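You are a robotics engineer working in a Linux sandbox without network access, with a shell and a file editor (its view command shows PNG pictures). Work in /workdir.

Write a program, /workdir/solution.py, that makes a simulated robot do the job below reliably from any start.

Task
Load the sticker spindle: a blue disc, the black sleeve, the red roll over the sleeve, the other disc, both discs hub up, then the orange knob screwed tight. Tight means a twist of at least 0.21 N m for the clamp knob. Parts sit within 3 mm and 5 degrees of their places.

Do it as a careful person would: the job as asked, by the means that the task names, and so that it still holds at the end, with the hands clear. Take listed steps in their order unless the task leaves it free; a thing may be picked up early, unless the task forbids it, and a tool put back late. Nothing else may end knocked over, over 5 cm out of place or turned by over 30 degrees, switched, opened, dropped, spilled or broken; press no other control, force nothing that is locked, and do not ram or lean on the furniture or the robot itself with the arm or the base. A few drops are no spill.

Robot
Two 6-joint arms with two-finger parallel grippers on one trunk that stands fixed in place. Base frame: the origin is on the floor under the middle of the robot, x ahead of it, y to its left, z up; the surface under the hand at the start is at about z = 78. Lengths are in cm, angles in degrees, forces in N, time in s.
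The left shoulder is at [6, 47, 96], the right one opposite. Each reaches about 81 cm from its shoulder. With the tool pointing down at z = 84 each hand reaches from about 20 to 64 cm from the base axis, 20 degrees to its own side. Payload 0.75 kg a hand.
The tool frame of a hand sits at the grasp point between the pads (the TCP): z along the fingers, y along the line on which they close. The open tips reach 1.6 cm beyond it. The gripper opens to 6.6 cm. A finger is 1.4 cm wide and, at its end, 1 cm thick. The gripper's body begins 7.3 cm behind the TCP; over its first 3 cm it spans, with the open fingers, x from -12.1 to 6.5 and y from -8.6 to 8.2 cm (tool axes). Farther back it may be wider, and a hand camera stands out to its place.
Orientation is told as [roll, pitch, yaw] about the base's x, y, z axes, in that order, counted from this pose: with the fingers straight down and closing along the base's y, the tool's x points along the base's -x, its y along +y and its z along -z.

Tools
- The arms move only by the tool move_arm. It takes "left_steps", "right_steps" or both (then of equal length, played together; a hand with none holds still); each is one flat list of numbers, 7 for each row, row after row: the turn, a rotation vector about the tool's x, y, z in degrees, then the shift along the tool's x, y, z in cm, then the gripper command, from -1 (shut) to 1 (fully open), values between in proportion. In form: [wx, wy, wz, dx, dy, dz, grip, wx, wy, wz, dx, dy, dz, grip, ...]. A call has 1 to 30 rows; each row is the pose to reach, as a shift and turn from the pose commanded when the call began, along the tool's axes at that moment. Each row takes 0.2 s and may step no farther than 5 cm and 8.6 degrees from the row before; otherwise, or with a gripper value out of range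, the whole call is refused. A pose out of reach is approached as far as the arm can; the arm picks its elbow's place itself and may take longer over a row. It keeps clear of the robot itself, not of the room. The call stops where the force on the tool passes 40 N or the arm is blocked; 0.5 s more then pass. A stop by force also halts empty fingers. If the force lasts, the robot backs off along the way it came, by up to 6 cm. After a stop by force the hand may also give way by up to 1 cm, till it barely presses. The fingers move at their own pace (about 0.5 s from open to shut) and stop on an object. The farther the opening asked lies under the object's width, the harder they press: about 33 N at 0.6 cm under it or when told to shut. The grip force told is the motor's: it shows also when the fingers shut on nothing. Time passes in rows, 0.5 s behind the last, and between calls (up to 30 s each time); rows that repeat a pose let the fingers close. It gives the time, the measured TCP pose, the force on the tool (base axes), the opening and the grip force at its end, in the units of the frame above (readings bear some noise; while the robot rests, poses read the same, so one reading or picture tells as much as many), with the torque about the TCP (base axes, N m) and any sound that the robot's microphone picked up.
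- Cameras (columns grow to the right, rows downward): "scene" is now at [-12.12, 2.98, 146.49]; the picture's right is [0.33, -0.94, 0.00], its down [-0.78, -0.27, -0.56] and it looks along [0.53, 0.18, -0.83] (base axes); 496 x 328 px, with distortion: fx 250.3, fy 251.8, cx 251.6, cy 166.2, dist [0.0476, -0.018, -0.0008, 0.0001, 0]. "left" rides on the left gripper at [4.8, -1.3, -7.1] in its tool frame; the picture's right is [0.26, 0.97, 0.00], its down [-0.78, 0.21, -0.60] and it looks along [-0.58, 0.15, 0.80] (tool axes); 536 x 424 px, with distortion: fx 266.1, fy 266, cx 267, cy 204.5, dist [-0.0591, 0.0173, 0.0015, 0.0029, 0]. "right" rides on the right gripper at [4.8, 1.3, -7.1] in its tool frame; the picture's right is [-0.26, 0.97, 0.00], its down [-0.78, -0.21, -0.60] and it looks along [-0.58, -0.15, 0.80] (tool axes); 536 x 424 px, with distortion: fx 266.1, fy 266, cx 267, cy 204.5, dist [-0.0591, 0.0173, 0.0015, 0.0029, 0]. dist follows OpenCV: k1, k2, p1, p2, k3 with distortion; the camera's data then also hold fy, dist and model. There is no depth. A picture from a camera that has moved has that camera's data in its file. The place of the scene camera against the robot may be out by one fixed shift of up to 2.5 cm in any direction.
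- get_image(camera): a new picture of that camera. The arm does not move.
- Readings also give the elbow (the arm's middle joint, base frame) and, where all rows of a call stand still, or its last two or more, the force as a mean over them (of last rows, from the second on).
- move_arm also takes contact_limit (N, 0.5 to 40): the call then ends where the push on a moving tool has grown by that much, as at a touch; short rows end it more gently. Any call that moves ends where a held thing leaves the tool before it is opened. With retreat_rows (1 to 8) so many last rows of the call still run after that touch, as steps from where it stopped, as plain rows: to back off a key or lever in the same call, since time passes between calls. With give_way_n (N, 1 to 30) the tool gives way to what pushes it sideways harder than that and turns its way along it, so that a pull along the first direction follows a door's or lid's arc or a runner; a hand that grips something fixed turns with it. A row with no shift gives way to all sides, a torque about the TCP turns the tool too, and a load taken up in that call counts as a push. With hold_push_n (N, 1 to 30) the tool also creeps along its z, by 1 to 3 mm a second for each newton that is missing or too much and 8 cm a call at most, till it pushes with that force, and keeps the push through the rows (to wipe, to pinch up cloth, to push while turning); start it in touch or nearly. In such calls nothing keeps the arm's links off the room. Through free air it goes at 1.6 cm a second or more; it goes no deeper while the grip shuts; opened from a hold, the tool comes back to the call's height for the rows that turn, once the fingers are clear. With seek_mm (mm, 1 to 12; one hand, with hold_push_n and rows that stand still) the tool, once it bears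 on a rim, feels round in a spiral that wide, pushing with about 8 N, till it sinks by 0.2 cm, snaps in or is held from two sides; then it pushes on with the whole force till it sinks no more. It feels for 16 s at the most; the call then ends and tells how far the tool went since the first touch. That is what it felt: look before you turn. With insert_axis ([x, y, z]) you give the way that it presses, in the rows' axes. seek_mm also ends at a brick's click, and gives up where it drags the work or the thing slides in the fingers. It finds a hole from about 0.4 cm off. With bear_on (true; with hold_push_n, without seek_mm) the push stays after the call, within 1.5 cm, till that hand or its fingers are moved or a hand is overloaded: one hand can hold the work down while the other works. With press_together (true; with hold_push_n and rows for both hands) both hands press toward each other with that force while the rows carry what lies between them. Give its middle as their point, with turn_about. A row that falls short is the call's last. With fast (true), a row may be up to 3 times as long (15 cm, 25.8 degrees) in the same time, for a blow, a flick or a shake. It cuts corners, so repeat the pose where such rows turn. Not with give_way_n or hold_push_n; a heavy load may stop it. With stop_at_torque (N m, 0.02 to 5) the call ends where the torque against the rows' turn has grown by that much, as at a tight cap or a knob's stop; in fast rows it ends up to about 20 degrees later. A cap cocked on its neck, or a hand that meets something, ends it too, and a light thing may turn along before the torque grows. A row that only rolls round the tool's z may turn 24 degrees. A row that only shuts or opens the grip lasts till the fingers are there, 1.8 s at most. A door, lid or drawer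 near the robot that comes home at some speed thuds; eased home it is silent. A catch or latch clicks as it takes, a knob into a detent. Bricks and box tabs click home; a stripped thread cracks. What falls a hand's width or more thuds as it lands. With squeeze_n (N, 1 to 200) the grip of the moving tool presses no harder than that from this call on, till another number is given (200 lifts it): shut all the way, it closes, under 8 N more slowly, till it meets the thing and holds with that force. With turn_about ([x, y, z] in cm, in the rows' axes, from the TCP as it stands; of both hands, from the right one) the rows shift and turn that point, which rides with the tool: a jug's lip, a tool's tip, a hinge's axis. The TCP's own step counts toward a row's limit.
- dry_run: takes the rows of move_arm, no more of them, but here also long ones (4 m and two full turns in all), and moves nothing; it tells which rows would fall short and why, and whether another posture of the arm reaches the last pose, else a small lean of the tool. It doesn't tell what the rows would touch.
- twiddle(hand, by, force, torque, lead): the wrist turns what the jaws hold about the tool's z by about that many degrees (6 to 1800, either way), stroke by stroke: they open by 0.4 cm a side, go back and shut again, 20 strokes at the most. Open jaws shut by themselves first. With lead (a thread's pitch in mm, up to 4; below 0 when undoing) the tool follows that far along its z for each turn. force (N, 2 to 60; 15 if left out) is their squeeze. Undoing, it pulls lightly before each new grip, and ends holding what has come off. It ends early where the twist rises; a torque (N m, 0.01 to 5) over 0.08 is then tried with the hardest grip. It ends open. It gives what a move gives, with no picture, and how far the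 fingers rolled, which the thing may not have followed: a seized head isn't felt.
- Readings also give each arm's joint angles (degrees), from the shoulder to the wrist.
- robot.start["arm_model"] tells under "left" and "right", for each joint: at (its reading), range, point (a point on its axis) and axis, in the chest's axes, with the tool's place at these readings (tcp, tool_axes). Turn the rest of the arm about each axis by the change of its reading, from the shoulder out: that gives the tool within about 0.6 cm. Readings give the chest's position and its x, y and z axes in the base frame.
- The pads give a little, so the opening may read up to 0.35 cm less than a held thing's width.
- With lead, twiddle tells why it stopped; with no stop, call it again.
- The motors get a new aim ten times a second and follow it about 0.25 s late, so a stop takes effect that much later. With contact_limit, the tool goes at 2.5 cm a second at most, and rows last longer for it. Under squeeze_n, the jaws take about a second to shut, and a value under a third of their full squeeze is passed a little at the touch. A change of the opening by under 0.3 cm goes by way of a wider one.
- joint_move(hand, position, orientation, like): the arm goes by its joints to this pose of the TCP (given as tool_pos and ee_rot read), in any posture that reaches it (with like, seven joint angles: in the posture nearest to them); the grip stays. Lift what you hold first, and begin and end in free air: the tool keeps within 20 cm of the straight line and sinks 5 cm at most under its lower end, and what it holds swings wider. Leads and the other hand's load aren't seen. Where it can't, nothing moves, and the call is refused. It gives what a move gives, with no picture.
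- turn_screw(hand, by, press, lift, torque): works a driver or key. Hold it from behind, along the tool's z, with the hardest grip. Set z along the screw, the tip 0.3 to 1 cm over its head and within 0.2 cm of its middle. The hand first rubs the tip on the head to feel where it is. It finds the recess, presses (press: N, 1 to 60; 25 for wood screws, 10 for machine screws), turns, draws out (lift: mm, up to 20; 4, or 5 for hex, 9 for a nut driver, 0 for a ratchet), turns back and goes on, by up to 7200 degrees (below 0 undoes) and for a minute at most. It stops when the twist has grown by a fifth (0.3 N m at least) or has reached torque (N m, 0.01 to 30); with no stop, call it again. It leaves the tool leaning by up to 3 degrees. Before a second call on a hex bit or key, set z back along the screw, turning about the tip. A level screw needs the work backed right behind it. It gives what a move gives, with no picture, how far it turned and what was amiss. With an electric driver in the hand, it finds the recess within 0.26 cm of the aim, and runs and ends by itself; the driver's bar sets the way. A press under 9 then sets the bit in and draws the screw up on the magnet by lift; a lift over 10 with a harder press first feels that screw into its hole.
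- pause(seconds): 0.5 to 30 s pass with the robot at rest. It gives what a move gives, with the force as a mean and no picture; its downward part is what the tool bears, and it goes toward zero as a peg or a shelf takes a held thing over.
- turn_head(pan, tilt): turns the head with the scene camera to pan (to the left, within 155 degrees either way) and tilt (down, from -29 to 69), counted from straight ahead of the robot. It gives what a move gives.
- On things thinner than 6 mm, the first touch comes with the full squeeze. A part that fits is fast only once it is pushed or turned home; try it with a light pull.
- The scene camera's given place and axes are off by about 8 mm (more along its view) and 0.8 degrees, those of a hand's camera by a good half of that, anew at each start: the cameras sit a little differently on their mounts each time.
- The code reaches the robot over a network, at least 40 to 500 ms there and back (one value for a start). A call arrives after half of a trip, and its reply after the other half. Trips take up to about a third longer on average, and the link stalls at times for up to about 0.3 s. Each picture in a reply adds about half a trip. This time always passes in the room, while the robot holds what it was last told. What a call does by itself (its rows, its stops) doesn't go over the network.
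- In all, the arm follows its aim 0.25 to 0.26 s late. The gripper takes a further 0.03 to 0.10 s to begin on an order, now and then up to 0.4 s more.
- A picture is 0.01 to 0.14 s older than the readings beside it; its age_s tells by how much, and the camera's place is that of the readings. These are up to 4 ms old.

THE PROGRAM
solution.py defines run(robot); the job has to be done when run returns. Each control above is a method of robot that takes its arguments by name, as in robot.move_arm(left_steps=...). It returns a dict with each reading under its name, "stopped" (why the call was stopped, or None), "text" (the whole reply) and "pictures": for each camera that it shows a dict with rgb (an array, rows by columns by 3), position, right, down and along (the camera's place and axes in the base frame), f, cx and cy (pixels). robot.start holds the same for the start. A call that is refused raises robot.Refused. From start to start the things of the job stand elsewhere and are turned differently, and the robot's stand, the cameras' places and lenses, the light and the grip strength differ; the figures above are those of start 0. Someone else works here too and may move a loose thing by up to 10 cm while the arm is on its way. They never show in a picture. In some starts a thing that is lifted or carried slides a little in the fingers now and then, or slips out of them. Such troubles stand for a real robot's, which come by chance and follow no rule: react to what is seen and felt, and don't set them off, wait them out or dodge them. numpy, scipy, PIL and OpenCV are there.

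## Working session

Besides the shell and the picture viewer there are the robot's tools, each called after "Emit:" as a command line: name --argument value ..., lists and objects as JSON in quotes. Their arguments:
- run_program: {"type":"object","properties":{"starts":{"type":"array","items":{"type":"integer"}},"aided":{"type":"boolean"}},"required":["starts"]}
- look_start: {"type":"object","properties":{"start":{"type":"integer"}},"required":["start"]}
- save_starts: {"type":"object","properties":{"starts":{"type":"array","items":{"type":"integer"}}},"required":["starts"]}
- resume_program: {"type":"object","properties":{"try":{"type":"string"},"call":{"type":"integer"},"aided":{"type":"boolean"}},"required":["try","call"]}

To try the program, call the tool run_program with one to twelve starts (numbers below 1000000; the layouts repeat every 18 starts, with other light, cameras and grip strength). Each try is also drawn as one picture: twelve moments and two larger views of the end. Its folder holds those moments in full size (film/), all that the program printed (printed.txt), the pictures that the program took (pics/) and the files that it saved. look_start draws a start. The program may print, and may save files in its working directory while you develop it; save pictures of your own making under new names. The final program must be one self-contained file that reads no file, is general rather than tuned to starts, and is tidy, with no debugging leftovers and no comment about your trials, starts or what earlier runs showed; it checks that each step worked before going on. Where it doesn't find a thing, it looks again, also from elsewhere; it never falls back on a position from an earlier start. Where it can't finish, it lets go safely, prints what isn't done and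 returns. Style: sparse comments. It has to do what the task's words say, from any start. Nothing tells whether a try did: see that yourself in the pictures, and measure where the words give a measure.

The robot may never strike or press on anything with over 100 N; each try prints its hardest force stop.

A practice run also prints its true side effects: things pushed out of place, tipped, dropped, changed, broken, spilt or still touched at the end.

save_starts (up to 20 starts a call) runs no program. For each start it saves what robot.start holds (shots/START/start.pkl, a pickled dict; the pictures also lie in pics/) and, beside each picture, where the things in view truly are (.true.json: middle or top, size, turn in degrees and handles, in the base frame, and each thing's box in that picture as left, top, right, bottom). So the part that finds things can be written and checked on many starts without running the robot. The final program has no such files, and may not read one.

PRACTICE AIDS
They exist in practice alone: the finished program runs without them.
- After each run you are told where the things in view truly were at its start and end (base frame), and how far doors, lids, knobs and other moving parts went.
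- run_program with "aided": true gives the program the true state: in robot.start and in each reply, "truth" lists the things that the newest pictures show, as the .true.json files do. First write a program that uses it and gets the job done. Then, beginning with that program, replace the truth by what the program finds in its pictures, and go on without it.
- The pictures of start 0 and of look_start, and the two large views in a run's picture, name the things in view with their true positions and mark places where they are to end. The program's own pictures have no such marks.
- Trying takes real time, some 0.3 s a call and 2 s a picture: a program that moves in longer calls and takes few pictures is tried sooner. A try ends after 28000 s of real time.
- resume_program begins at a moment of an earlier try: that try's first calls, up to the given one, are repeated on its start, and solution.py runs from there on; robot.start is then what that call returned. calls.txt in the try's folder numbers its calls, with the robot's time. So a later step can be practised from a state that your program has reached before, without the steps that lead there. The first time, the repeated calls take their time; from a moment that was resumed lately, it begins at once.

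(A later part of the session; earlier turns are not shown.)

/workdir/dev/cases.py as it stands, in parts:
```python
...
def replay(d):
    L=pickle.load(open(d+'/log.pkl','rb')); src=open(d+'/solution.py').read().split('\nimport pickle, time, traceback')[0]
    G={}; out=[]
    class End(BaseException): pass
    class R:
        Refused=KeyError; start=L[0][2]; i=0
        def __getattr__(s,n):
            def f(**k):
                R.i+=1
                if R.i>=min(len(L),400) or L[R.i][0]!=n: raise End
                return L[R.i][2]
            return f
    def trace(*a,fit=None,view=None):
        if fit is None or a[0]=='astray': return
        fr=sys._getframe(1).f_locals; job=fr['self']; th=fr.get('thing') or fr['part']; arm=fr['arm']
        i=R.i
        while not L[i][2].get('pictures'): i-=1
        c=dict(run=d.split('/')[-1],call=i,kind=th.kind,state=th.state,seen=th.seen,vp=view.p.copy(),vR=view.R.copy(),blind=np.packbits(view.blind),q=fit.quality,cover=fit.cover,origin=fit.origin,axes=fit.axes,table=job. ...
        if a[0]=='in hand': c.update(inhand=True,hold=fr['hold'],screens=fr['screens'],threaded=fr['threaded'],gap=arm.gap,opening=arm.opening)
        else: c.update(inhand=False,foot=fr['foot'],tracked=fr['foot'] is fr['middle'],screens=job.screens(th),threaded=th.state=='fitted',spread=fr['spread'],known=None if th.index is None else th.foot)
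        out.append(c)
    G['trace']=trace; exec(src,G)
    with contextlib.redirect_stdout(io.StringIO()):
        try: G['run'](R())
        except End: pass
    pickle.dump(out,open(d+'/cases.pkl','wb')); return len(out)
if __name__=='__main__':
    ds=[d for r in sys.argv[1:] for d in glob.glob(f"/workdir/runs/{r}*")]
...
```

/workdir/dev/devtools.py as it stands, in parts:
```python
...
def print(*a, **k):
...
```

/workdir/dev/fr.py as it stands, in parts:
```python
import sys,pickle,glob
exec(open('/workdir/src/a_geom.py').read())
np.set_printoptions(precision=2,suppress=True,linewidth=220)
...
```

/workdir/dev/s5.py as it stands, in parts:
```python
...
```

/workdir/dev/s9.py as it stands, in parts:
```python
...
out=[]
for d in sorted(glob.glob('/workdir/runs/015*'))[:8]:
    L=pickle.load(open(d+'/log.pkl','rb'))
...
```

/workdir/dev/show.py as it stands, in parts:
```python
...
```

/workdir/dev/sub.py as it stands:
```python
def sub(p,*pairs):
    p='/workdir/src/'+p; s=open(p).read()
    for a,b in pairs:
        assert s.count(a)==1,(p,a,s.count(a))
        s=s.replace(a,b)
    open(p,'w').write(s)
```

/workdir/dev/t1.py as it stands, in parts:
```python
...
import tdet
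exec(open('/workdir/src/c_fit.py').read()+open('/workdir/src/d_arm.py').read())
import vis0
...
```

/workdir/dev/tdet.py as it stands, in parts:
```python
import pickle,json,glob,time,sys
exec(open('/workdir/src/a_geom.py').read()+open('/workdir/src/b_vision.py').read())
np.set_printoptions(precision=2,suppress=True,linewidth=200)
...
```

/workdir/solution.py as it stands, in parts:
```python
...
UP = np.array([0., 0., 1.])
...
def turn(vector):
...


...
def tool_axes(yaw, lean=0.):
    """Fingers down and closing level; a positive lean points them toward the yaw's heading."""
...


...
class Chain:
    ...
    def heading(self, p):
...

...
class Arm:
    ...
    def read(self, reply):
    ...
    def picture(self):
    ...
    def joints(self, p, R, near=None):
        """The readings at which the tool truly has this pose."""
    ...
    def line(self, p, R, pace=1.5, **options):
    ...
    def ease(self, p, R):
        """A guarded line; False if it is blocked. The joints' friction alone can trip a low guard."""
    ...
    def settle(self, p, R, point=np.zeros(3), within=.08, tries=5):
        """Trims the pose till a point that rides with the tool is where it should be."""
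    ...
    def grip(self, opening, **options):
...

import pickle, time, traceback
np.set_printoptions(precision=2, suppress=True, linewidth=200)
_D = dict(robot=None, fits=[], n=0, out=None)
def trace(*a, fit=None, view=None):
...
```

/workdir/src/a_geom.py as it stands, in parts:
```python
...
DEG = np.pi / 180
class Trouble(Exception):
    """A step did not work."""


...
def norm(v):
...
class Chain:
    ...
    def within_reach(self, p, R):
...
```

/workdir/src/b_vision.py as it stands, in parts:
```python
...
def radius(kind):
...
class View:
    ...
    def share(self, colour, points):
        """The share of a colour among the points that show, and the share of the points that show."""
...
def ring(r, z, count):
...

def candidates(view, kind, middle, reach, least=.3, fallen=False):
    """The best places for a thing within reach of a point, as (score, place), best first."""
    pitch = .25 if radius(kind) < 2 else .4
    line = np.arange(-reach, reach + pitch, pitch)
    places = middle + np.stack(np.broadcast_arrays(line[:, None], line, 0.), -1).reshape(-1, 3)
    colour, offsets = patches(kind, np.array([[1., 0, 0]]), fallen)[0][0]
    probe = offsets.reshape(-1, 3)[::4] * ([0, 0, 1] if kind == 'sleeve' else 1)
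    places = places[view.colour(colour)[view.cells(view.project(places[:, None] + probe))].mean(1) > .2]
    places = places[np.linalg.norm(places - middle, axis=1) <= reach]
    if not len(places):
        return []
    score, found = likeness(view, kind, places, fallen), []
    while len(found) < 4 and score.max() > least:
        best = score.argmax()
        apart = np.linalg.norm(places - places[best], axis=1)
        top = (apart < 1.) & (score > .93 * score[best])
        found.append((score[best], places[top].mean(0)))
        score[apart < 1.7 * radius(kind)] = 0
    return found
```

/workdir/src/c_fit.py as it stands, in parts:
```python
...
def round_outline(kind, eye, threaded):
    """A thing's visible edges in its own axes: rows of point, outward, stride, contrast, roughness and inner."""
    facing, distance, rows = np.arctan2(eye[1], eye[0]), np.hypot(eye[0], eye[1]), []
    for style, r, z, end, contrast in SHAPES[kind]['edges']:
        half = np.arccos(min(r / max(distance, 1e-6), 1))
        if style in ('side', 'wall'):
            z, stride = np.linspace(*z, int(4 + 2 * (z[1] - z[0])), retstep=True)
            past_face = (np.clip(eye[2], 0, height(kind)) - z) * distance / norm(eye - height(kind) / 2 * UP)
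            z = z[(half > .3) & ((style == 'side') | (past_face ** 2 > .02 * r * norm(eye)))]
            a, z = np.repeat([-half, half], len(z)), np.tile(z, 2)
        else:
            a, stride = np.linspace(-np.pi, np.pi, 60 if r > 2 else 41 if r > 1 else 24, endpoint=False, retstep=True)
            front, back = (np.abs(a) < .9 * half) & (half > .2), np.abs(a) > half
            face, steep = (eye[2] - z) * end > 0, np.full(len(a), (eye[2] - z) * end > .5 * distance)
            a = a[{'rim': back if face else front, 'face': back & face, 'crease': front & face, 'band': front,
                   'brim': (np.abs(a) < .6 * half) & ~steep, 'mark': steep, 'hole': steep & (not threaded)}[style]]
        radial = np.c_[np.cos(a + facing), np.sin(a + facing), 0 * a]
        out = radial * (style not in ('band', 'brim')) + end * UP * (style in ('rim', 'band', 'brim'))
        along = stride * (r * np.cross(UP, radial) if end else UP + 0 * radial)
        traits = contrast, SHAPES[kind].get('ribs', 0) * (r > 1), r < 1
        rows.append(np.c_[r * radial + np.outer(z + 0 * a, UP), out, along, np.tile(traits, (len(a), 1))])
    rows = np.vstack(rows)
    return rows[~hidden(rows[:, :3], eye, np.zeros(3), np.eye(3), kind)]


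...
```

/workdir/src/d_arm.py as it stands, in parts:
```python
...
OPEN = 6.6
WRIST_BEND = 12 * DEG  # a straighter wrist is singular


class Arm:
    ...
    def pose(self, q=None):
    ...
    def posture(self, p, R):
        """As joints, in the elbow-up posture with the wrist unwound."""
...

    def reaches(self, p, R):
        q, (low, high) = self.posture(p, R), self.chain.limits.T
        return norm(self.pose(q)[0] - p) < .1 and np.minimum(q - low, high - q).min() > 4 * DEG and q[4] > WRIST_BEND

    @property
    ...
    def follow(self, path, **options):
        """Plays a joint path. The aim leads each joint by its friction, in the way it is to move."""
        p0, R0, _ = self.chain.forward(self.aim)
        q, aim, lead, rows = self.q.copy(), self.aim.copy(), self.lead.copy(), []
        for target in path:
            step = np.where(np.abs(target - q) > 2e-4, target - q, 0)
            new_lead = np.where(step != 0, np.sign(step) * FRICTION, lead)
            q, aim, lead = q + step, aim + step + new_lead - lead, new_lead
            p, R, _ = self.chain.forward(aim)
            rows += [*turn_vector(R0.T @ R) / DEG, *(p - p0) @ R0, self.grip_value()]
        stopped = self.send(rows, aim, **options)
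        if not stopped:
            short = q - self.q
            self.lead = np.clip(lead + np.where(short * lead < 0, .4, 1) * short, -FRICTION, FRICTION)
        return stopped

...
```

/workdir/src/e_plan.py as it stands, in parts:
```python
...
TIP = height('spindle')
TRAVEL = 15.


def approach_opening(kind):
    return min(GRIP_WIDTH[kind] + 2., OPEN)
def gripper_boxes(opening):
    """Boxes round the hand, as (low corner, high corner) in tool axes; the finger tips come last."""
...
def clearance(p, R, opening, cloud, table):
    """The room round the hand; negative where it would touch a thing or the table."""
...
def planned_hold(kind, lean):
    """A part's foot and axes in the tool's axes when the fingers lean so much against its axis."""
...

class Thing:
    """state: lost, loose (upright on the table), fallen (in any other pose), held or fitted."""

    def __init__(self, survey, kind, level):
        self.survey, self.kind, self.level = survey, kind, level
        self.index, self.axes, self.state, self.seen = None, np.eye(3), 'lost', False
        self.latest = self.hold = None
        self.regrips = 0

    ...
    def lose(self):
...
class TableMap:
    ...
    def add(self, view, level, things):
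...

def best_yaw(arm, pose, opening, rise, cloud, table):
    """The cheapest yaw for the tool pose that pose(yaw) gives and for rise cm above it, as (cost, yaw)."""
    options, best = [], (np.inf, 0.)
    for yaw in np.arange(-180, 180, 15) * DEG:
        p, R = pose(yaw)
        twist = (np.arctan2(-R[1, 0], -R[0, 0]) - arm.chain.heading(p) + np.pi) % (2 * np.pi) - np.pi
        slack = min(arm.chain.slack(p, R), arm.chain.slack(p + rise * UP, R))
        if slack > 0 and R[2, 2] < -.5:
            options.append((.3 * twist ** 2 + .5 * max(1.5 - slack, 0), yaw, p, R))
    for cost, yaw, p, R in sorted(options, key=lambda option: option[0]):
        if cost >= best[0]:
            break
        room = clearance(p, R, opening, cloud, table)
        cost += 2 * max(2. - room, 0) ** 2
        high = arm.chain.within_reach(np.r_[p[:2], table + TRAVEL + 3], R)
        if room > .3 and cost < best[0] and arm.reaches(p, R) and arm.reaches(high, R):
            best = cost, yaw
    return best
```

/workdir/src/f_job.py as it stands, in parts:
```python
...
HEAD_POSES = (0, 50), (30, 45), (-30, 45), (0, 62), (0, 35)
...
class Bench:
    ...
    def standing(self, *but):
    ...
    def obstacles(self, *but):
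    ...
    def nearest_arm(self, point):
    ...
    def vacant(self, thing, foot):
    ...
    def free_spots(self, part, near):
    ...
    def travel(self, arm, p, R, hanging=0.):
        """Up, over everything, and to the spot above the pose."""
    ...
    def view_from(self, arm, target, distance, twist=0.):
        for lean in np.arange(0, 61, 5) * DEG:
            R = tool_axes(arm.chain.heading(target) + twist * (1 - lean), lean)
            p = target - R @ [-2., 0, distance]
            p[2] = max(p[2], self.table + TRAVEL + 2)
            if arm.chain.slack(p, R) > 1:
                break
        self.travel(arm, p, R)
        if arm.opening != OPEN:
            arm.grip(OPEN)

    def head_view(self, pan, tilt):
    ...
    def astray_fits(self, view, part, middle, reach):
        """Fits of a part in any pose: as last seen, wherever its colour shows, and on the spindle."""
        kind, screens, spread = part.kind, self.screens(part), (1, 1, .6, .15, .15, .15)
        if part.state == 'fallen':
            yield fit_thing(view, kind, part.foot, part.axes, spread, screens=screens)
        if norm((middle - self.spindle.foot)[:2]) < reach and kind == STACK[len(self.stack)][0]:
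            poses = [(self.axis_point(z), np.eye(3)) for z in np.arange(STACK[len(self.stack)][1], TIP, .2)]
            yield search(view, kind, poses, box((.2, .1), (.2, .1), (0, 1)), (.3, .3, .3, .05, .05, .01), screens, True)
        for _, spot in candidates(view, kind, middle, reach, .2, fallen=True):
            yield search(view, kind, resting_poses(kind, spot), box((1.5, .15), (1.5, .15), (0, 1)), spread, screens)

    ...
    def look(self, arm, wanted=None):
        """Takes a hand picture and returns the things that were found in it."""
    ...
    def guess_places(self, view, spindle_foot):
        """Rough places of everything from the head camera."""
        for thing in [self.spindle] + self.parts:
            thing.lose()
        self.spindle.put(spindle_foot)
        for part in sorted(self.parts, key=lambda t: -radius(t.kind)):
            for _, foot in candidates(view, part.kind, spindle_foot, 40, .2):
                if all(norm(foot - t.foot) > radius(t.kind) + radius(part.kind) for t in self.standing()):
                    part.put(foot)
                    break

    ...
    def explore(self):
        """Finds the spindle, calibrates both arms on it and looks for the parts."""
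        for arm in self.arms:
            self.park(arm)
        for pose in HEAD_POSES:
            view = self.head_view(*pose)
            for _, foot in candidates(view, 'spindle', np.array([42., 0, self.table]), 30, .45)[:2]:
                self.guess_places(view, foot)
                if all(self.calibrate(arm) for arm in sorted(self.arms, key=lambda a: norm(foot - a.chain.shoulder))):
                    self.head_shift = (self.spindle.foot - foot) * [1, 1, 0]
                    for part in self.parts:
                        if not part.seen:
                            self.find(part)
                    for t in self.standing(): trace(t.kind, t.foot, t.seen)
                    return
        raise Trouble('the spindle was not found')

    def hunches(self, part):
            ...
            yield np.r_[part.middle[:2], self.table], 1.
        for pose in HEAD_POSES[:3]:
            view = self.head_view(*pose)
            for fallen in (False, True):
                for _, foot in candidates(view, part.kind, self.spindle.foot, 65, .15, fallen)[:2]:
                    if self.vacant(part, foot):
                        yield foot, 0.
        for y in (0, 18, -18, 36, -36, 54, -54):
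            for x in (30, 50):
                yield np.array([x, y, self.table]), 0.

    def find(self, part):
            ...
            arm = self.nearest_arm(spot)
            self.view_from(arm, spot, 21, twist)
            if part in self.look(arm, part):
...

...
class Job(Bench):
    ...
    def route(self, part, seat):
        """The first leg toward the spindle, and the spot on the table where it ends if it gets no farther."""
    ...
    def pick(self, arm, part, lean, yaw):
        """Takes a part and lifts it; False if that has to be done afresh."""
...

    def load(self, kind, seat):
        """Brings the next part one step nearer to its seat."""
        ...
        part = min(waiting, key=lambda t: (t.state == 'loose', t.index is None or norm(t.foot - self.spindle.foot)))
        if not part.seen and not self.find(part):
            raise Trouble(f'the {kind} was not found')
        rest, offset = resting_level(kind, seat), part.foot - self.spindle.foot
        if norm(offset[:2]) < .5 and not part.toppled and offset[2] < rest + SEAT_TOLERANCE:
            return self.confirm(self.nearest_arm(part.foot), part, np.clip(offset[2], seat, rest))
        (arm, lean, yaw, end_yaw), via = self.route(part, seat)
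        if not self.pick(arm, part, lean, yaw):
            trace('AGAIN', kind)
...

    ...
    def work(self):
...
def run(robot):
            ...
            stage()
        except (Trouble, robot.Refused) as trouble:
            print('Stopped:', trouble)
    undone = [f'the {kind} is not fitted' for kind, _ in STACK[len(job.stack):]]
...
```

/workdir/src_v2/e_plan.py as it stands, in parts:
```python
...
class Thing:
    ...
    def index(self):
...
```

View /workdir/dev/z1.png

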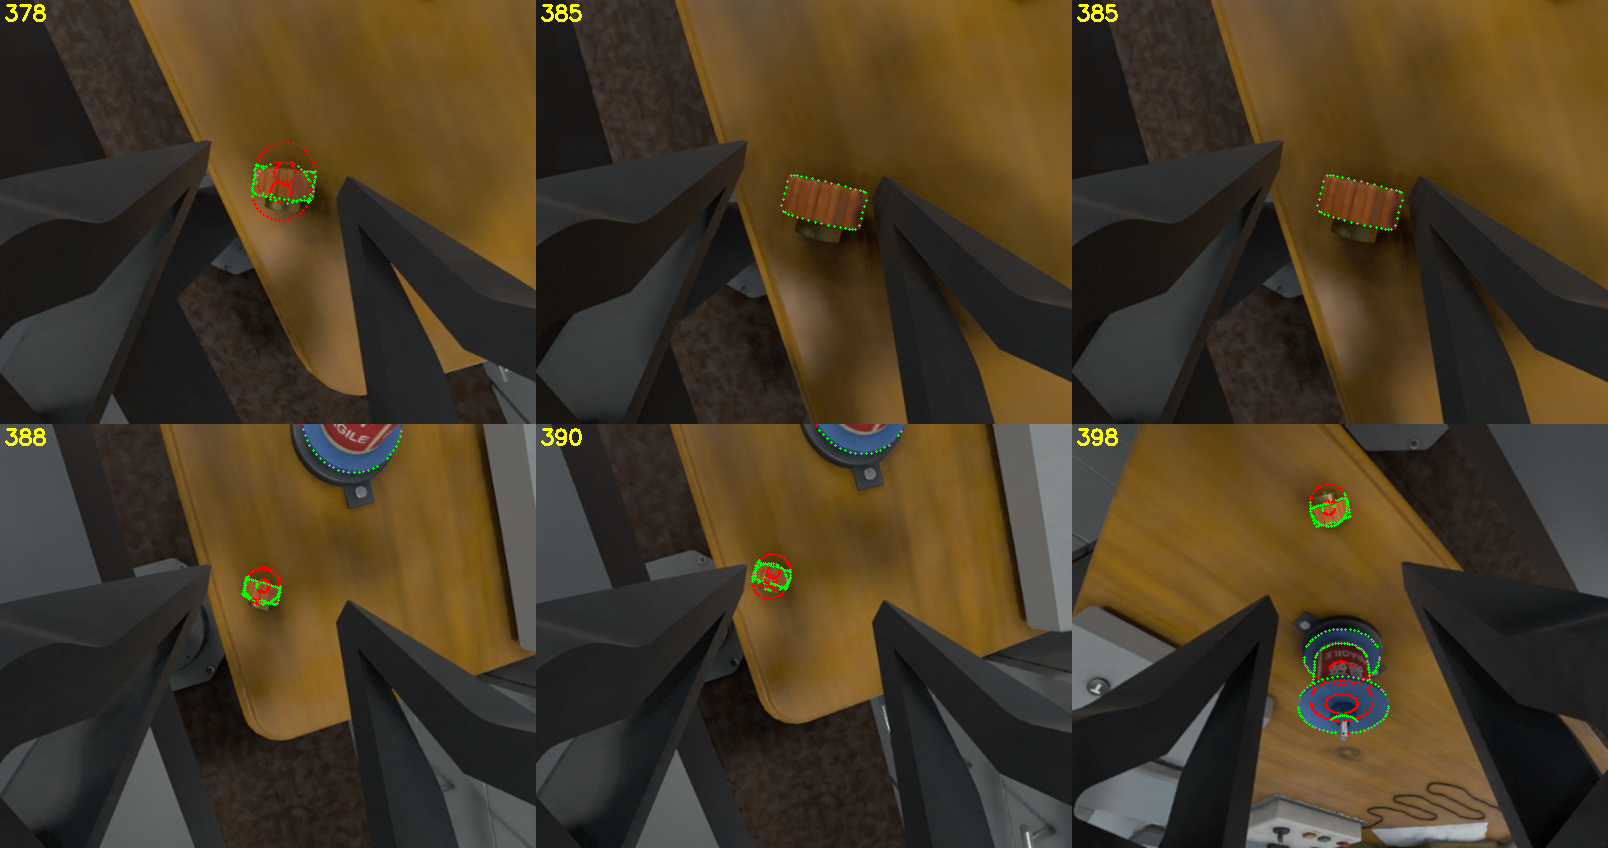

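View /workdir/dev/z.png

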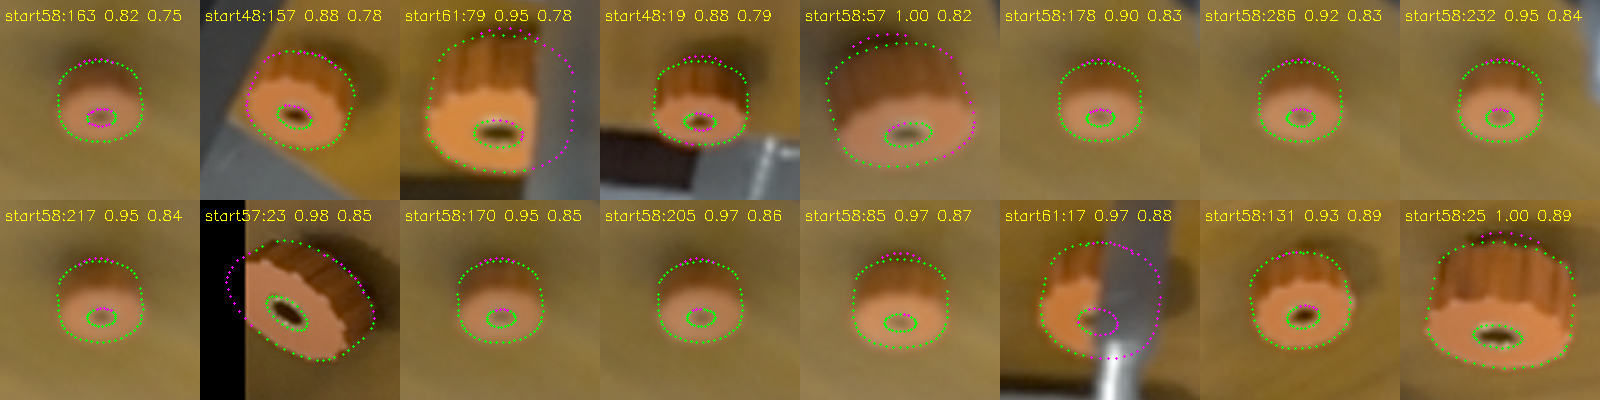

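```bash
cd /workdir; python - <<'E'
import pickle,numpy as np
L=pickle.load(open('runs/017_start6/log.pkl','rb'))
for i in (375,377,379,380,381,382,384,386,387,389,391,392,393):
    n,k,o=L[i]
    print(i,o['time_s'],o['left_joint angles'],o['left_elbow'],[l for l in o['text'].split('\n') if not l.startswith(('left','right','chest','head','time'))])
print(np.array(L[386][1]['left_steps']).reshape(-1,7).round(2))
print(L[0][2]['arm_model']['left']['range'])
E
```

```text
375 759.3 [72.9, 53.6, 0.0, 34.8, -18.3, 116.1, -63.8] [14.02, 20.48, 108.94] []
377 764.0 [72.7, 61.7, 0.0, 36.6, -17.3, 105.8, -61.6] [14.78, 18.97, 105.12] []
379 767.1 [73.0, 70.4, 0.0, 22.8, -19.4, 116.1, -57.9] [14.88, 18.11, 100.72] []
380 768.4 [73.0, 70.5, 0.0, 23.6, -19.0, 115.6, -56.9] [14.99, 17.98, 100.42] []
381 770.3 [73.1, 70.9, 0.0, 26.1, -19.0, 112.7, -55.8] [14.63, 18.17, 100.26] []
382 771.3 [73.1, 70.9, 0.0, 26.2, -19.0, 112.7, -55.7] [14.63, 18.17, 100.26] []
384 773.4 [73.1, 70.8, 0.0, 26.2, -19.0, 112.6, -55.7] [14.63, 18.17, 100.26] []
386 779.6 [73.3, 70.9, 0.0, 23.2, -19.1, 114.7, -56.7] [14.68, 18.06, 100.21] []
387 781.6 [76.9, 58.2, 0.0, 28.9, -26.0, 114.8, -48.5] [12.49, 19.19, 107.01] []
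389 784.7 [76.7, 64.9, 0.0, 14.5, -29.0, 118.9, -53.0] [13.01, 17.96, 103.3] []
391 788.5 [76.9, 63.2, 0.0, 37.3, -28.6, 104.2, -47.1] [12.84, 18.58, 104.39] []
392 789.8 [76.7, 59.5, 0.0, 47.6, -28.1, 98.1, -42.2] [12.34, 19.05, 106.36] []
393 790.8 [76.7, 59.5, 0.0, 47.7, -28.1, 98.0, -42.2] [12.34, 19.05, 106.36] []
[[ -1.41  -1.1   -0.15   0.57  -0.    -2.89   0.44]
 [ -1.02  -0.7   -0.05   1.24  -0.3   -4.16   0.44]
 [ -0.97  -0.8   -0.07   1.81  -0.58  -5.39   0.44]
 [ -0.88  -0.93  -0.09   2.41  -0.95  -6.57   0.44]
 [ -0.78  -1.1   -0.12   3.04  -1.4   -7.7    0.44]
 [ -0.66  -1.3   -0.15   3.69  -1.91  -8.79   0.44]
 [ -0.52  -1.54  -0.18   4.37  -2.49  -9.83   0.44]
 [ -1.04  -2.37  -0.43   5.17  -3.15 -11.08   0.44]
 [ -0.87  -2.69  -0.46   5.87  -3.85 -12.01   0.44]
 [ -0.87  -2.69  -0.46   5.87  -3.85 -12.01   0.44]]
[[-175.0, 175.0], [-104.0, 70.0], [0.0, 0.0], [2.0, 178.0], [-175.0, 175.0], [-105.0, 126.0], [-175.0, 175.0]]
```

```bash
cd /workdir; cat > dev/s12.py <<'E'
import sys,pickle,glob,numpy as np,io,contextlib
from multiprocessing import Pool
np.set_printoptions(precision=1,suppress=True,linewidth=200)
def replay(d):
    L=pickle.load(open(d+'/log.pkl','rb')); src=open(d+'/solution.py').read().split('\nimport pickle, time, traceback')[0]
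    G={'trace':lambda *a,**k:None}; out=[]
    class End(BaseException): pass
    class R:
        Refused=KeyError; start=L[0][2]; i=0
        def __getattr__(s,n):
            def f(**k):
                R.i+=1
                if R.i>=min(len(L),260) or L[R.i][0]!=n: raise End
                return L[R.i][2]
            return f
    exec(src,G); f0=G['Arm'].follow
    def follow(s,*a,**k):
        out.append(np.r_[s.aim-s.q,s.q]*180/np.pi); return f0(s,*a,**k)
    G['Arm'].follow=follow
    with contextlib.redirect_stdout(io.StringIO()):
        try: G['run'](R())
        except End: pass
    a=np.array(out); return d[-8:],np.abs(a[:,:6]).max(0),'shoulder max %.0f elbow min %.0f wrist %.0f..%.0f'%(a[:,7].max(),a[:,8].min(),a[:,10].min(),a[:,10].max())
if __name__=='__main__':
    with Pool(4) as p:
        for r in p.map(replay,sorted(glob.glob('/workdir/runs/015*'))): print(*r)
E
python dev/s12.py
```

```text
_start40 [0.6 2.9 1.3 1.2 1.2 1.5] shoulder max 54 elbow min 37 wrist 35..94
_start48 [0.6 4.8 5.1 0.9 3.5 3.4] shoulder max 57 elbow min 29 wrist 23..99
_start51 [0.6 3.1 2.3 1.1 1.6 1. ] shoulder max 53 elbow min 32 wrist 25..99
_start53 [0.5 3.  1.8 0.9 1.3 1.2] shoulder max 56 elbow min 29 wrist 34..101
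_start54 [0.5 2.9 2.2 1.  1.2 1. ] shoulder max 54 elbow min 31 wrist 27..97
_start55 [0.3 2.7 1.3 1.1 1.  1.6] shoulder max 55 elbow min 36 wrist 18..101
_start56 [0.3 3.  2.1 1.1 1.2 0.9] shoulder max 57 elbow min 28 wrist 34..106
_start57 [0.5 2.8 1.9 1.  1.2 1.2] shoulder max 54 elbow min 34 wrist 38..104
_start58 [1.1 2.  1.3 0.9 1.5 0.9] shoulder max 49 elbow min 44 wrist 36..101
_start59 [0.9 2.5 1.3 0.8 1.1 1.1] shoulder max 59 elbow min 32 wrist 25..108
_start60 [0.5 2.8 2.6 0.9 1.7 1.1] shoulder max 61 elbow min 25 wrist 22..103
_start61 [0.5 2.5 2.6 1.1 2.4 1. ] shoulder max 59 elbow min 28 wrist 35..104
```

```bash
cd /workdir; python - <<'E'
import sys; sys.path.insert(0,'/workdir/dev')
from sub import sub
sub('a_geom.py',
('''    """A step did not work."""
''','''    """A step did not work, and may be tried again."""


class Missing(Exception):
    """A thing is nowhere to be found."""
'''))
sub('c_fit.py',
("""            face, steep = (eye[2] - z) * end > 0, np.full(len(a), (eye[2] - z) * end > .5 * distance)
            a = a[{'rim': back if face else front, 'face': back & face, 'crease': front & face, 'band': front,
                   'brim': (np.abs(a) < .6 * half) & ~steep, 'mark': steep, 'hole': steep & (not threaded)}[style]]
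""","""            slope = np.full(len(a), np.arctan2((eye[2] - z) * end, distance))
            a = a[{'rim': np.where(slope > 0, back, front), 'face': back & (slope > 0), 'crease': front & (slope > 0),
                   'band': front, 'brim': (np.abs(a) < .6 * half) & (np.abs(slope) < .46),
                   'mark': slope > .46, 'hole': (slope > .46) & (not threaded)}[style]]
"""),
("(r > 1), r < 1\n","(r > 1), r < 1 and style != 'brim'\n"))
sub('b_vision.py',
("while len(found) < 4 and","while len(found) < 8 and"),
("""def candidates(view""",'''def on_table(view, spot):
    """Whether the head camera sees the table's wood round a spot, short of the equipment at the back."""
    return spot[0] < 66 and view.share('wood', spot + ring(7, 0, 24))[0] > .3


def candidates(view'''))
sub('d_arm.py',
("""    def reaches(self, p, R):
        q, (low, high) = self.posture(p, R), self.chain.limits.T
        return norm(self.pose(q)[0] - p) < .1 and np.minimum(q - low, high - q).min() > 4 * DEG and q[4] > WRIST_BEND
""",'''    def margin(self, p, R):
        """How far the joints stay from their stops and from a straight wrist, which is singular."""
        q, (low, high) = self.posture(p, R), self.chain.limits.T
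        return min(*(q - low), *(high - q), q[4] - 8 * DEG) if norm(self.pose(q)[0] - p) < .1 else 0.
'''),
("WRIST_BEND = 12 * DEG  # a straighter wrist is singular\n",""),
("""        q, aim, lead, rows = self.q.copy(), self.aim.copy(), self.lead.copy(), []
""","""        q, aim, lead, rows = self.q, self.q + np.clip(self.aim - self.q, -6 * DEG, 6 * DEG), self.lead, []
"""))
sub('e_plan.py',
("""        high = arm.chain.within_reach(np.r_[p[:2], table + TRAVEL + 3], R)
        if room > .3 and cost < best[0] and arm.reaches(p, R) and arm.reaches(high, R):
            best = cost, yaw
""","""        if room > .3 and cost < best[0]:
            high = arm.chain.within_reach(np.r_[p[:2], table + TRAVEL + 3], R)
            margin = min(arm.margin(p, R), arm.margin(high, R)) / DEG
            if margin > 4:
                best = min(best, (cost + .4 * max(10 - margin, 0), yaw))
"""))
sub('f_job.py',
("p[2] = max(p[2], self.table + TRAVEL + 2)","p[2] = max(p[2], self.table + max(TRAVEL + 2, .9 * distance))"),
("candidates(view, kind, middle, reach, .2, fallen=True):","candidates(view, kind, middle, reach, .2, fallen=True)[:4]:"),
("""                if all(norm(foot - t.foot) > radius(t.kind) + radius(part.kind) for t in self.standing()):
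""","""                apart = all(norm(foot - t.foot) > radius(t.kind) + radius(part.kind) for t in self.standing())
                if apart and on_table(view, foot):
"""),
("raise Trouble('the spindle was not found')","raise Missing('the spindle was not found')"),
("""        for pose in HEAD_POSES[:3]:
            view = self.head_view(*pose)
            for fallen in (False, True):
                for _, foot in candidates(view, part.kind, self.spindle.foot, 65, .15, fallen)[:2]:
                    if self.vacant(part, foot):
                        yield foot, 0.
        for y in (0, 18, -18, 36, -36, 54, -54):
            for x in (30, 50):
                yield np.array([x, y, self.table]), 0.
""","""        views = [self.head_view(*pose) for pose in HEAD_POSES[:2]]
        for fallen in (False, True):
            for view in views:
                feet = [foot for _, foot in candidates(view, part.kind, self.spindle.foot, 65, .15, fallen)]
                yield from [(foot, 0.) for foot in feet if self.vacant(part, foot) and on_table(view, foot)][:2]
        for spot in np.array([(x, y, self.table) for y in (0, 18, -18, 36, -36, 54, 72) for x in (30, 50)]):
            if any(on_table(view, spot) for view in views):
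                yield spot, 0.
"""),
("self.view_from(arm, spot, 21, twist)","self.view_from(arm, spot, 25, twist)"),
("""        if not part.seen and not self.find(part):
            raise Trouble(f'the {kind} was not found')
""","""        if not part.seen and not any(self.find(part) for _ in range(3)):
            raise Missing(f'the {kind} was not found')
"""),
("""        except (Trouble, robot.Refused) as trouble:
            print('Stopped:'""","""        except (Trouble, Missing, robot.Refused) as trouble:
            print('Stopped:'"""))
E
python dev/s5.py 015 | grep knob; python dev/s7.py | grep knob | cut -c1-110 | awk '{print $7,$9,$11}' | tr '\n' '|'; grep -n "DROP\|SOUND\|left the hand\|PRINT" runs/014_start40/trace.txt | head; grep -n "in hand disc" runs/014_start40/trace.txt | cut -c1-140
```

```text
('knob', False, False) 212 q p0/3/15 [0.85 0.87 0.92] inner [0.51 0.62] shift p50/97 [0.04 0.16]
('knob', False, True) 23 q p0/3/15 [1. 1. 1.] inner [1. 1.] shift p50/97 [0.03 0.05]
('knob', True, False) 55 q p0/3/15 [0.94 0.98 0.98] inner [0.92 1.  ] shift p50/97 [0. 0.]
('knob', True, True) 13 q p0/3/15 [0.96 0.97 1.  ] inner [1. 1.] shift p50/97 [0. 0.]
1.00 51 1.00|1.00 47 1.00|1.00 47 1.00|1.00 65 1.00|0.99 69 1.00|0.98 32 1.00|1.00 32 1.00|1.00 44 1.00|1.00 34 1.00|1.00 45 1.00|0.98 31 1.00|1.00 31 1.00|1.00 44 1.00|0.98 32 1.00|0.97 31 1.00|1.00 44 1.00|0.96 31 1.00|1.00 42 1.00|1.00 57 1.00|1.00 66 1.00|129:[119 173] PRINT Trying again: the left arm was stopped on its way
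172:[153 223] PRINT Trying again: the disc was not found
214:[185 275] PRINT Trying again: the disc was not found
259:[220 334] PRINT Trying again: the disc was not found
300:[252 387] PRINT Trying again: the disc was not found
342:[284 441] PRINT Stopped: the disc was not found
343:[285 444] PRINT Not done: the disc is not fitted, the knob is not fitted, the knob is not tight
53:[29 58] in hand disc q 1.00 cover 0.85 [ 0.37 -0.03  2.33] [-0.1  -0.04 -0.07] [-0.03 -0.32  0.  ] gap 4.39
54:[32 61] in hand disc q 1.00 cover 0.74 [0.35 0.01 2.3 ] [-0.02  0.01 -0.03] [ 0.12 -0.47 -0.  ] gap 2.3
55:[35 65] in hand disc q 0.97 cover 0.73 [0.35 0.01 2.32] [-0.01 -0.    0.02] [ 0.14 -0.5  -0.  ] gap 2.28
56:[37 66] in hand disc q 0.94 cover 0.73 [0.35 0.01 2.32] [-0.01 -0.   -0.  ] [ 0.13 -0.53 -0.  ] gap 2.28
59:[39 68] in hand disc q 0.92 cover 0.65 [0.35 0.01 2.33] [-0.01  0.    0.02] [ 0.35 -0.69 -0.01] gap 2.28
62:[42 74] in hand disc q 0.84 cover 0.59 [0.35 0.02 2.35] [-0.01  0.01  0.01] [ 0.48 -0.91 -0.01] gap 2.28
126:[114 165] in hand disc q 0.99 cover 0.84 [ 0.52 -0.02  2.34] [ 0.05 -0.04 -0.09] [-0.18 -0.3   0.  ] gap 4.4
127:[117 168] in hand disc q 0.92 cover 0.79 [0.73 0.03 3.28] [0.21 0.03 0.94] [-0.21  0.8   0.01] gap 2.22
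```

```bash
cd /workdir; python - <<'E'
import sys; sys.path.insert(0,'/workdir/dev')
from sub import sub
s=open('src/e_plan.py').read()
i=s.index('def best_yaw')
s=s[:i]+'''def strain(arm, p, R, rise):
    """The cost of a tool pose, and of rise cm above it, in the wrist's twist and the arm's stretch."""
    twist = (np.arctan2(-R[1, 0], -R[0, 0]) - arm.chain.heading(p) + np.pi) % (2 * np.pi) - np.pi
    slack = min(arm.chain.slack(p, R), arm.chain.slack(p + rise * UP, R))
    return .3 * twist ** 2 + .5 * max(1.5 - slack, 0) if slack > 0 and R[2, 2] < -.5 else np.inf


def risk(arm, p, R, opening, cloud, table):
    """The cost of a tool pose in the room that it leaves round the hand and in the joints."""
    room = clearance(p, R, opening, cloud, table)
    if room < .3:
        return np.inf
    high = arm.chain.within_reach(np.r_[p[:2], table + TRAVEL + 3], R)
    margin = min(arm.margin(p, R), arm.margin(high, R)) / DEG
    return 2 * max(2 - room, 0) ** 2 + .4 * max(10 - margin, 0) if margin > 4 else np.inf


def best_yaw(arm, pose, opening, rise, cloud, table):
    """The cheapest yaw for the tool pose that pose(yaw) gives, as (cost, yaw)."""
    best = np.inf, 0.
    for cost, yaw in sorted((strain(arm, *pose(yaw), rise), yaw) for yaw in YAWS):
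        if cost < best[0]:
            best = min(best, (cost + risk(arm, *pose(yaw), opening, cloud, table), yaw))
    return best
'''
open('src/e_plan.py','w').write(s)
sub('e_plan.py',
("TRAVEL = 15.\n","TRAVEL = 15.\nYAWS = np.arange(-180, 180, 15) * DEG\nSCOOP_OPENING = 3.4\n"),
("""class Thing:""",'''def scooping(middle, yaw, side):
    """The tool pose with one finger under the rim of a disc that lies hub down, and the other over it."""
    R = tool_axes(yaw, 45 * DEG) @ turn([0, 0, side * np.pi / 2])
    tip = middle + turn([0, 0, yaw]) @ [-3.35, 0, -.2]
    return tip - R @ [.45, -np.sign(R[2, 1]) * SCOOP_OPENING / 2, 1.6], R


class Thing:'''))
sub('f_job.py',
("""    def load(self, kind, seat):""",'''    def plan_flip(self, disc):
        cloud = self.obstacles(disc)

        def cost(arm, yaw):
            return sum(strain(arm, p, R, 8.) + risk(arm, p, R, SCOOP_OPENING, cloud, self.table)
                       for p, R in (scooping(disc.middle, yaw, side) for side in (1, -1)))

        least, arm, yaw = min(((cost(arm, yaw), arm, yaw) for arm in self.arms for yaw in YAWS), key=lambda w: w[0])
        trace('flip', least, arm.hand, yaw / DEG)
        if least == np.inf:
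            raise Trouble('there is no room to turn the disc over')
        return arm, yaw

    def flip(self, disc):
        """Turns over a disc that lies hub down: scoops up its rim, pinches it, rolls the wrist and lets it down."""
        (arm, yaw), planned = self.plan_flip(disc), disc.middle
        back, scoop = np.array([[-1.6, 0, 0], [2., 0, 2.9]]) @ turn([0, 0, yaw]).T
        p, R = scooping(planned, yaw, 1)
        self.travel(arm, p, R)
        arm.opening = SCOOP_OPENING
        for rise in (8., 3.):
            arm.line(p + back + rise * UP, R)
            if disc not in self.look(arm, disc) or norm(disc.middle - planned) > 1:
                return
        p, R = scooping(disc.middle, yaw, 1)
        if not arm.ease(p + back + .4 * UP, R):
            raise Trouble('the fingers met something beside the disc')
        for offset in (back, 0):
            arm.settle(p + offset, R, within=.1, tries=3)
        arm.line(p + scoop, R, pace=.4)
        arm.grip(0, squeeze_n=200)
        trace('pinched', arm.gap)
        arm.picture()
        if not .15 < arm.gap < .7:
            raise Trouble('the fingers missed the rim of the disc')
        p, R = scooping(disc.middle, yaw, -1)
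        self.travel(arm, p, R, 5.)
        arm.picture()
        arm.ease(p + scoop, R)
        arm.picture()
        arm.grip(SCOOP_OPENING)
        arm.ease(p + 2 * back + .5 * UP, R)
        arm.picture()

    def load(self, kind, seat):'''),
("""        (arm, lean, yaw, end_yaw), via = self.route(part, seat)
""","""        if kind == 'disc' and part.axes[2, 2] < -.9:
            try:
                return self.flip(part)
            finally:
                part.lose()
        (arm, lean, yaw, end_yaw), via = self.route(part, seat)
"""))
E
cat > dev/x4.py <<'E'


# experiment: the first disc is laid down hub first, twice
class Job(Job):
    def load(self, kind, seat):
        done = self.__dict__.setdefault('done', set())
        if kind != 'disc' or len(self.stack) in done:
            if len(self.stack) == 1: raise Missing('end of the experiment')
            return super().load(kind, seat)
        done.add(len(self.stack))
        part = min([t for t in self.parts if t.kind == 'disc'], key=lambda t: norm(t.foot - self.spindle.foot))
        other = [t for t in self.parts if t.kind == 'disc' and t is not part][0]
        arm, lean = self.nearest_arm(part.foot), -24 * DEG
        _, yaw = best_yaw(arm, partial(gripping, 'disc', part.foot, part.axes, lean), 4.4, 4., self.obstacles(part), self.table)
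        if not self.pick(arm, part, lean, yaw): return done.clear()
        cloud, ways = self.obstacles(part), []
        for spot in self.free_spots(part, part.foot)[:200:5]:
            for side in (1, -1):
                R = tool_axes(arm.chain.heading(spot) + side * 80 * DEG, 85 * DEG); p = spot + 8 * UP
                if arm.chain.slack(p + 10 * UP, R) > 1 and arm.margin(p, R) > 8 * DEG and clearance(p, R, 4.4, cloud, self.table) > 3 and min(norm(spot - t.foot) for t in self.standing()) > 13: ways.append((p, R))
        p, R = ways[0]
        self.travel(arm, p, R, 5.); arm.line(p, R); arm.grip(4.4)
        trace('DROP', p, (arm.pose()[1] @ part.hold[1])[:, 2])
        raise Trouble('dropped for the test')
E
dev/mk.sh dev/x4.py; python dev/lint.py solution.py | grep -v "unused local"
```

```text
unused top {'time'}
unused attrs set()
unknown self attrs {'__dict__'}
long lines [251, 1622, 1628, 1640, 1643]
```

Emit:
run_program --starts '[4,6]'

```text
start 4: the program ran to its end; ended at 137 s after 77 calls; force stops 0; side effects: none; picture: runs/018_start4/film.png
truly, at the start (base frame, cm): guide disc middle [39.8, 24.5, 78.9], turned -92.0 degrees; core sleeve middle [37.1, -13.0, 80.2], turned -135.0 degrees; sticker roll middle [28.3, -16.2, 80.8], turned -28.0 degrees; guide disc middle [40.1, 12.5, 78.9], turned 107.0 degrees; clamp knob middle [48.6, 4.7, 78.9], turned 121.0 degrees; parcel scale tare button middle [52.6, -20.0, 84.4], slid to -0.0 (shut 0.0, open 0.2)
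truly, at the end (base frame, cm): guide disc middle [39.9, 24.6, 78.9], turned -92.0 degrees; core sleeve middle [37.1, -13.0, 80.2], turned -135.0 degrees; sticker roll middle [28.3, -16.2, 80.8], turned -28.0 degrees; guide disc middle [37.2, -2.5, 80.3], turned 144.0 degrees; clamp knob middle [48.6, 4.7, 78.9], turned 121.0 degrees; parcel scale tare button middle [52.6, -20.0, 84.4], slid to -0.0 (shut 0.0, open 0.2); rubber stamp middle [61.0, -41.0, 90.9], turned -80.0 degrees
truly, parts that move: parcel scale tare button slides from 0 (shut) to 2 (open) mm: -0 at the start, -0 to -0 on the way, -0 at the end
Trying again: dropped for the test
Stopped: end of the experiment
Not done: the sleeve is not fitted, the roll is not fitted, the disc is not fitted, the knob is not fitted, the knob is not tight

start 6: the program ran to its end; ended at 151 s after 76 calls; force stops 0; side effects: none; picture: runs/018_start6/film.png
truly, at the start (base frame, cm): guide disc middle [30.6, 25.7, 78.9], turned 117.0 degrees; core sleeve middle [45.5, -7.1, 80.2], turned 64.0 degrees; sticker roll middle [37.4, 0.9, 80.8], turned -75.0 degrees; guide disc middle [44.9, 25.3, 78.9], turned 13.0 degrees; clamp knob middle [29.1, 3.4, 78.9], turned -104.0 degrees; parcel scale tare button middle [52.6, -5.0, 84.4], slid to -0.0 (shut 0.0, open 0.2); parcel scale middle [64.5, 1.0, 97.0], turned -90.0 degrees; rubber stamp middle [61.0, -26.0, 90.9], turned -80.0 degrees
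truly, at the end (base frame, cm): guide disc middle [37.3, 12.5, 80.3], turned 150.0 degrees; core sleeve middle [45.5, -7.1, 80.2], turned 64.0 degrees; sticker roll middle [37.4, 0.9, 80.8], turned -75.0 degrees; guide disc middle [44.9, 25.3, 78.9], turned 13.0 degrees; clamp knob middle [29.1, 3.4, 78.9], turned -104.0 degrees; rubber stamp middle [61.0, -26.0, 90.9], turned -80.0 degrees
truly, parts that move: parcel scale tare button slides from 0 (shut) to 2 (open) mm: -0 at the start, -0 to -0 on the way, -0 at the end; undo key slides from 0 (shut) to 3 (open) mm: -0 at the start, -0 to -0 on the way, -0 at the end; print key slides from 0 (shut) to 3 (open) mm: -0 at the start, -0 to -0 on the way, -0 at the end; mode dial turns from -40 (shut) to 40 (open) degrees: -40 at the start, -40 to -40 on the way, -40 at the end; terminal power switch turns from -12 (shut) to 12 (open) degrees: 12 at the start, 12 to 12 on the way, 12 at the end
Trying again: dropped for the test
Stopped: end of the experiment
Not done: the sleeve is not fitted, the roll is not fitted, the disc is not fitted, the knob is not fitted, the knob is not tight
```

```bash
cd /workdir; for s in 4 6; do sed -n '/DROP/,$p' runs/018_start$s/trace.txt | grep "disc\|flip\|pinch\|STOP\|SOUND" | cut -c1-140 | head -12; done; python dev/show.py 018_start4 36 39 41 43 45 47
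```

```text
[45 90] astray disc q 0.34 cover 0.97 [36.5  -2.19 79.73] [ 0.02 -0.04  1.  ] gap 1.53 colour 0.00
[45 90] astray disc q 1.00 cover 1.00 [37.42 18.84 78.28] [-0.03 -0.04  1.  ] gap 0.03 colour 1.00
[45 90] left disc loose q 1.00 cover 0.83 [0.04 0.12 0.04]
[45 90] route disc 1.38 left [ 12.  15. -60.] None
[47 95] left disc fallen q 0.98 cover 0.85 [0.09 0.06 0.19]
[47 95]    surprise disc fallen
[49 99] left disc loose q 0.94 cover 0.91 [-0.01  0.12  0.16]
[54 105] in hand disc q 0.95 cover 0.85 [ 0.62 -0.01  2.09] [ 0.05  0.   -0.16] [-0.21  3.44  0.05] gap 4.41
[57 108] in hand disc q 1.00 cover 0.77 [0.63 0.01 2.09] [0.01 0.01 0.  ] [-0.21  3.47  0.05] gap 2.3
[59 110] in hand disc q 1.00 cover 0.77 [0.63 0.01 2.09] [ 0.    0.   -0.01] [-0.06 -0.04  0.02] gap 2.3
[61 113] in hand disc q 0.95 cover 0.77 [0.65 0.   2.08] [ 0.02 -0.   -0.  ] [ 0.07  0.16 -0.02] gap 2.3
[64 116] in hand disc q 0.95 cover 0.77 [0.65 0.   2.08] [-0.  0.  0.] [ 0.07  0.09 -0.02] gap 2.3
[46 103] left disc lost q 1.00 cover 1.00 [8.85 5.84 0.04]
[46 103]    surprise disc lost
[46 103] left disc loose q 1.00 cover 0.77 [-0.13 -0.09 -0.05]
[46 103] route disc 0.01 left [  0.   0. -45.] None
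[48 106] left disc loose q 1.00 cover 1.00 [-0.04 -0.05  0.07]
[48 106] left disc loose q 1.00 cover 0.78 [-0.02 -0.07 -0.07]
[50 110] left disc loose q 1.00 cover 0.90 [-0.01 -0.02  0.01]
[54 115] in hand disc q 0.99 cover 0.84 [0.28 0.02 2.21] [ 0.02 -0.03  0.01] [-0.31 -0.53  0.  ] gap 4.39
[57 119] in hand disc q 0.99 cover 0.73 [0.3  0.02 2.19] [ 0.02  0.02 -0.01] [-0.37 -0.45  0.  ] gap 2.26
[59 122] in hand disc q 0.99 cover 0.73 [0.3  0.02 2.2 ] [-0.01  0.    0.  ] [-0.39 -0.38  0.  ] gap 2.26
[61 126] in hand disc q 0.89 cover 0.73 [0.3  0.02 2.2 ] [-0.01  0.    0.01] [-0.34 -0.24  0.  ] gap 2.26
[63 128] in hand disc q 0.89 cover 0.73 [0.3  0.02 2.2 ] [-0.  0. -0.] [-0.32 -0.35  0.  ] gap 2.26
```

View /workdir/dev/z.png

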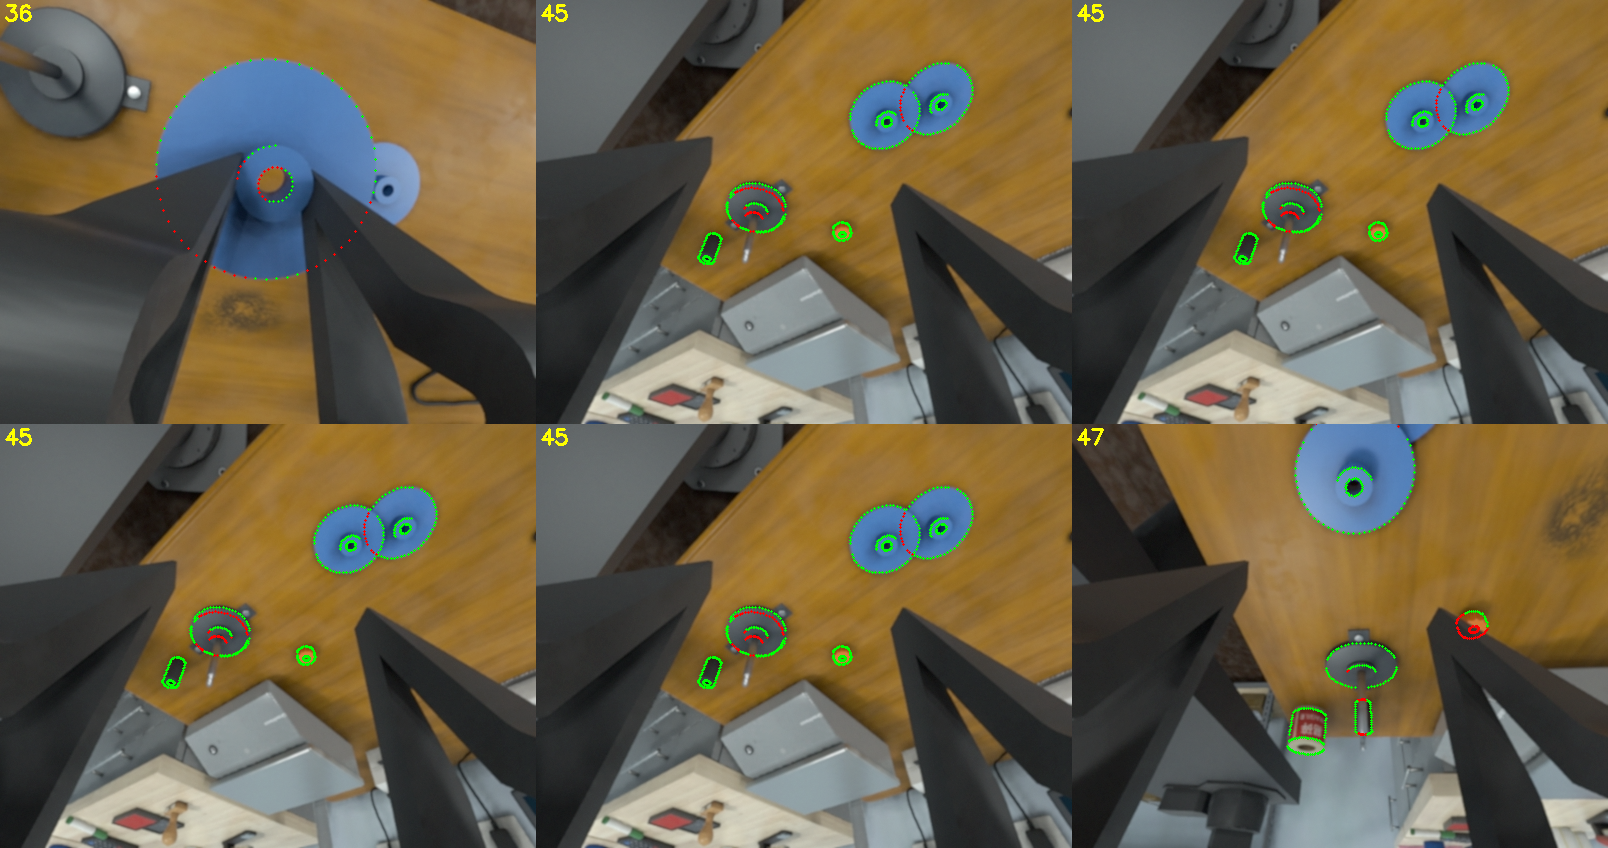

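```bash
cd /workdir; grep DROP runs/018_start*/trace.txt; sed -i 's/lean = self.nearest_arm(part.foot), -24 \* DEG/lean = self.nearest_arm(part.foot), -30 * DEG/; s/side \* 80 \* DEG, 85 \* DEG); p = spot + 8 \* UP/side * 80 * DEG, 112 * DEG); p = spot + 15.5 * UP/' dev/x4.py; python - <<'E'
import sys; sys.path.insert(0,'/workdir/dev')
from lib import *
for lean in (85,95,105,112,120):
    R=tool_axes(0,lean*DEG); b=gripper_boxes(4.4); print(lean,(b[:-2]*R[2]).min(1).sum(1).min(),(R@planned_hold('disc',-30*DEG)[1])[:,2])
E
```

```text
runs/018_start4/trace.txt:[40 79] DROP [28.   14.   86.04] [-0.86 -0.39 -0.32]
runs/018_start6/trace.txt:[41 91] DROP [36.  36.  86.2] [-0.48 -0.82 -0.32]
85 -5.999657105270976 [-0.91  0.   -0.42]
95 -7.7950654058727356 [-0.82  0.   -0.57]
105 -11.110636568026857 [-0.71  0.   -0.71]
112 -14.197720033912688 [-0.62  0.   -0.79]
120 -17.464101615137746 [-0.5   0.   -0.87]
```

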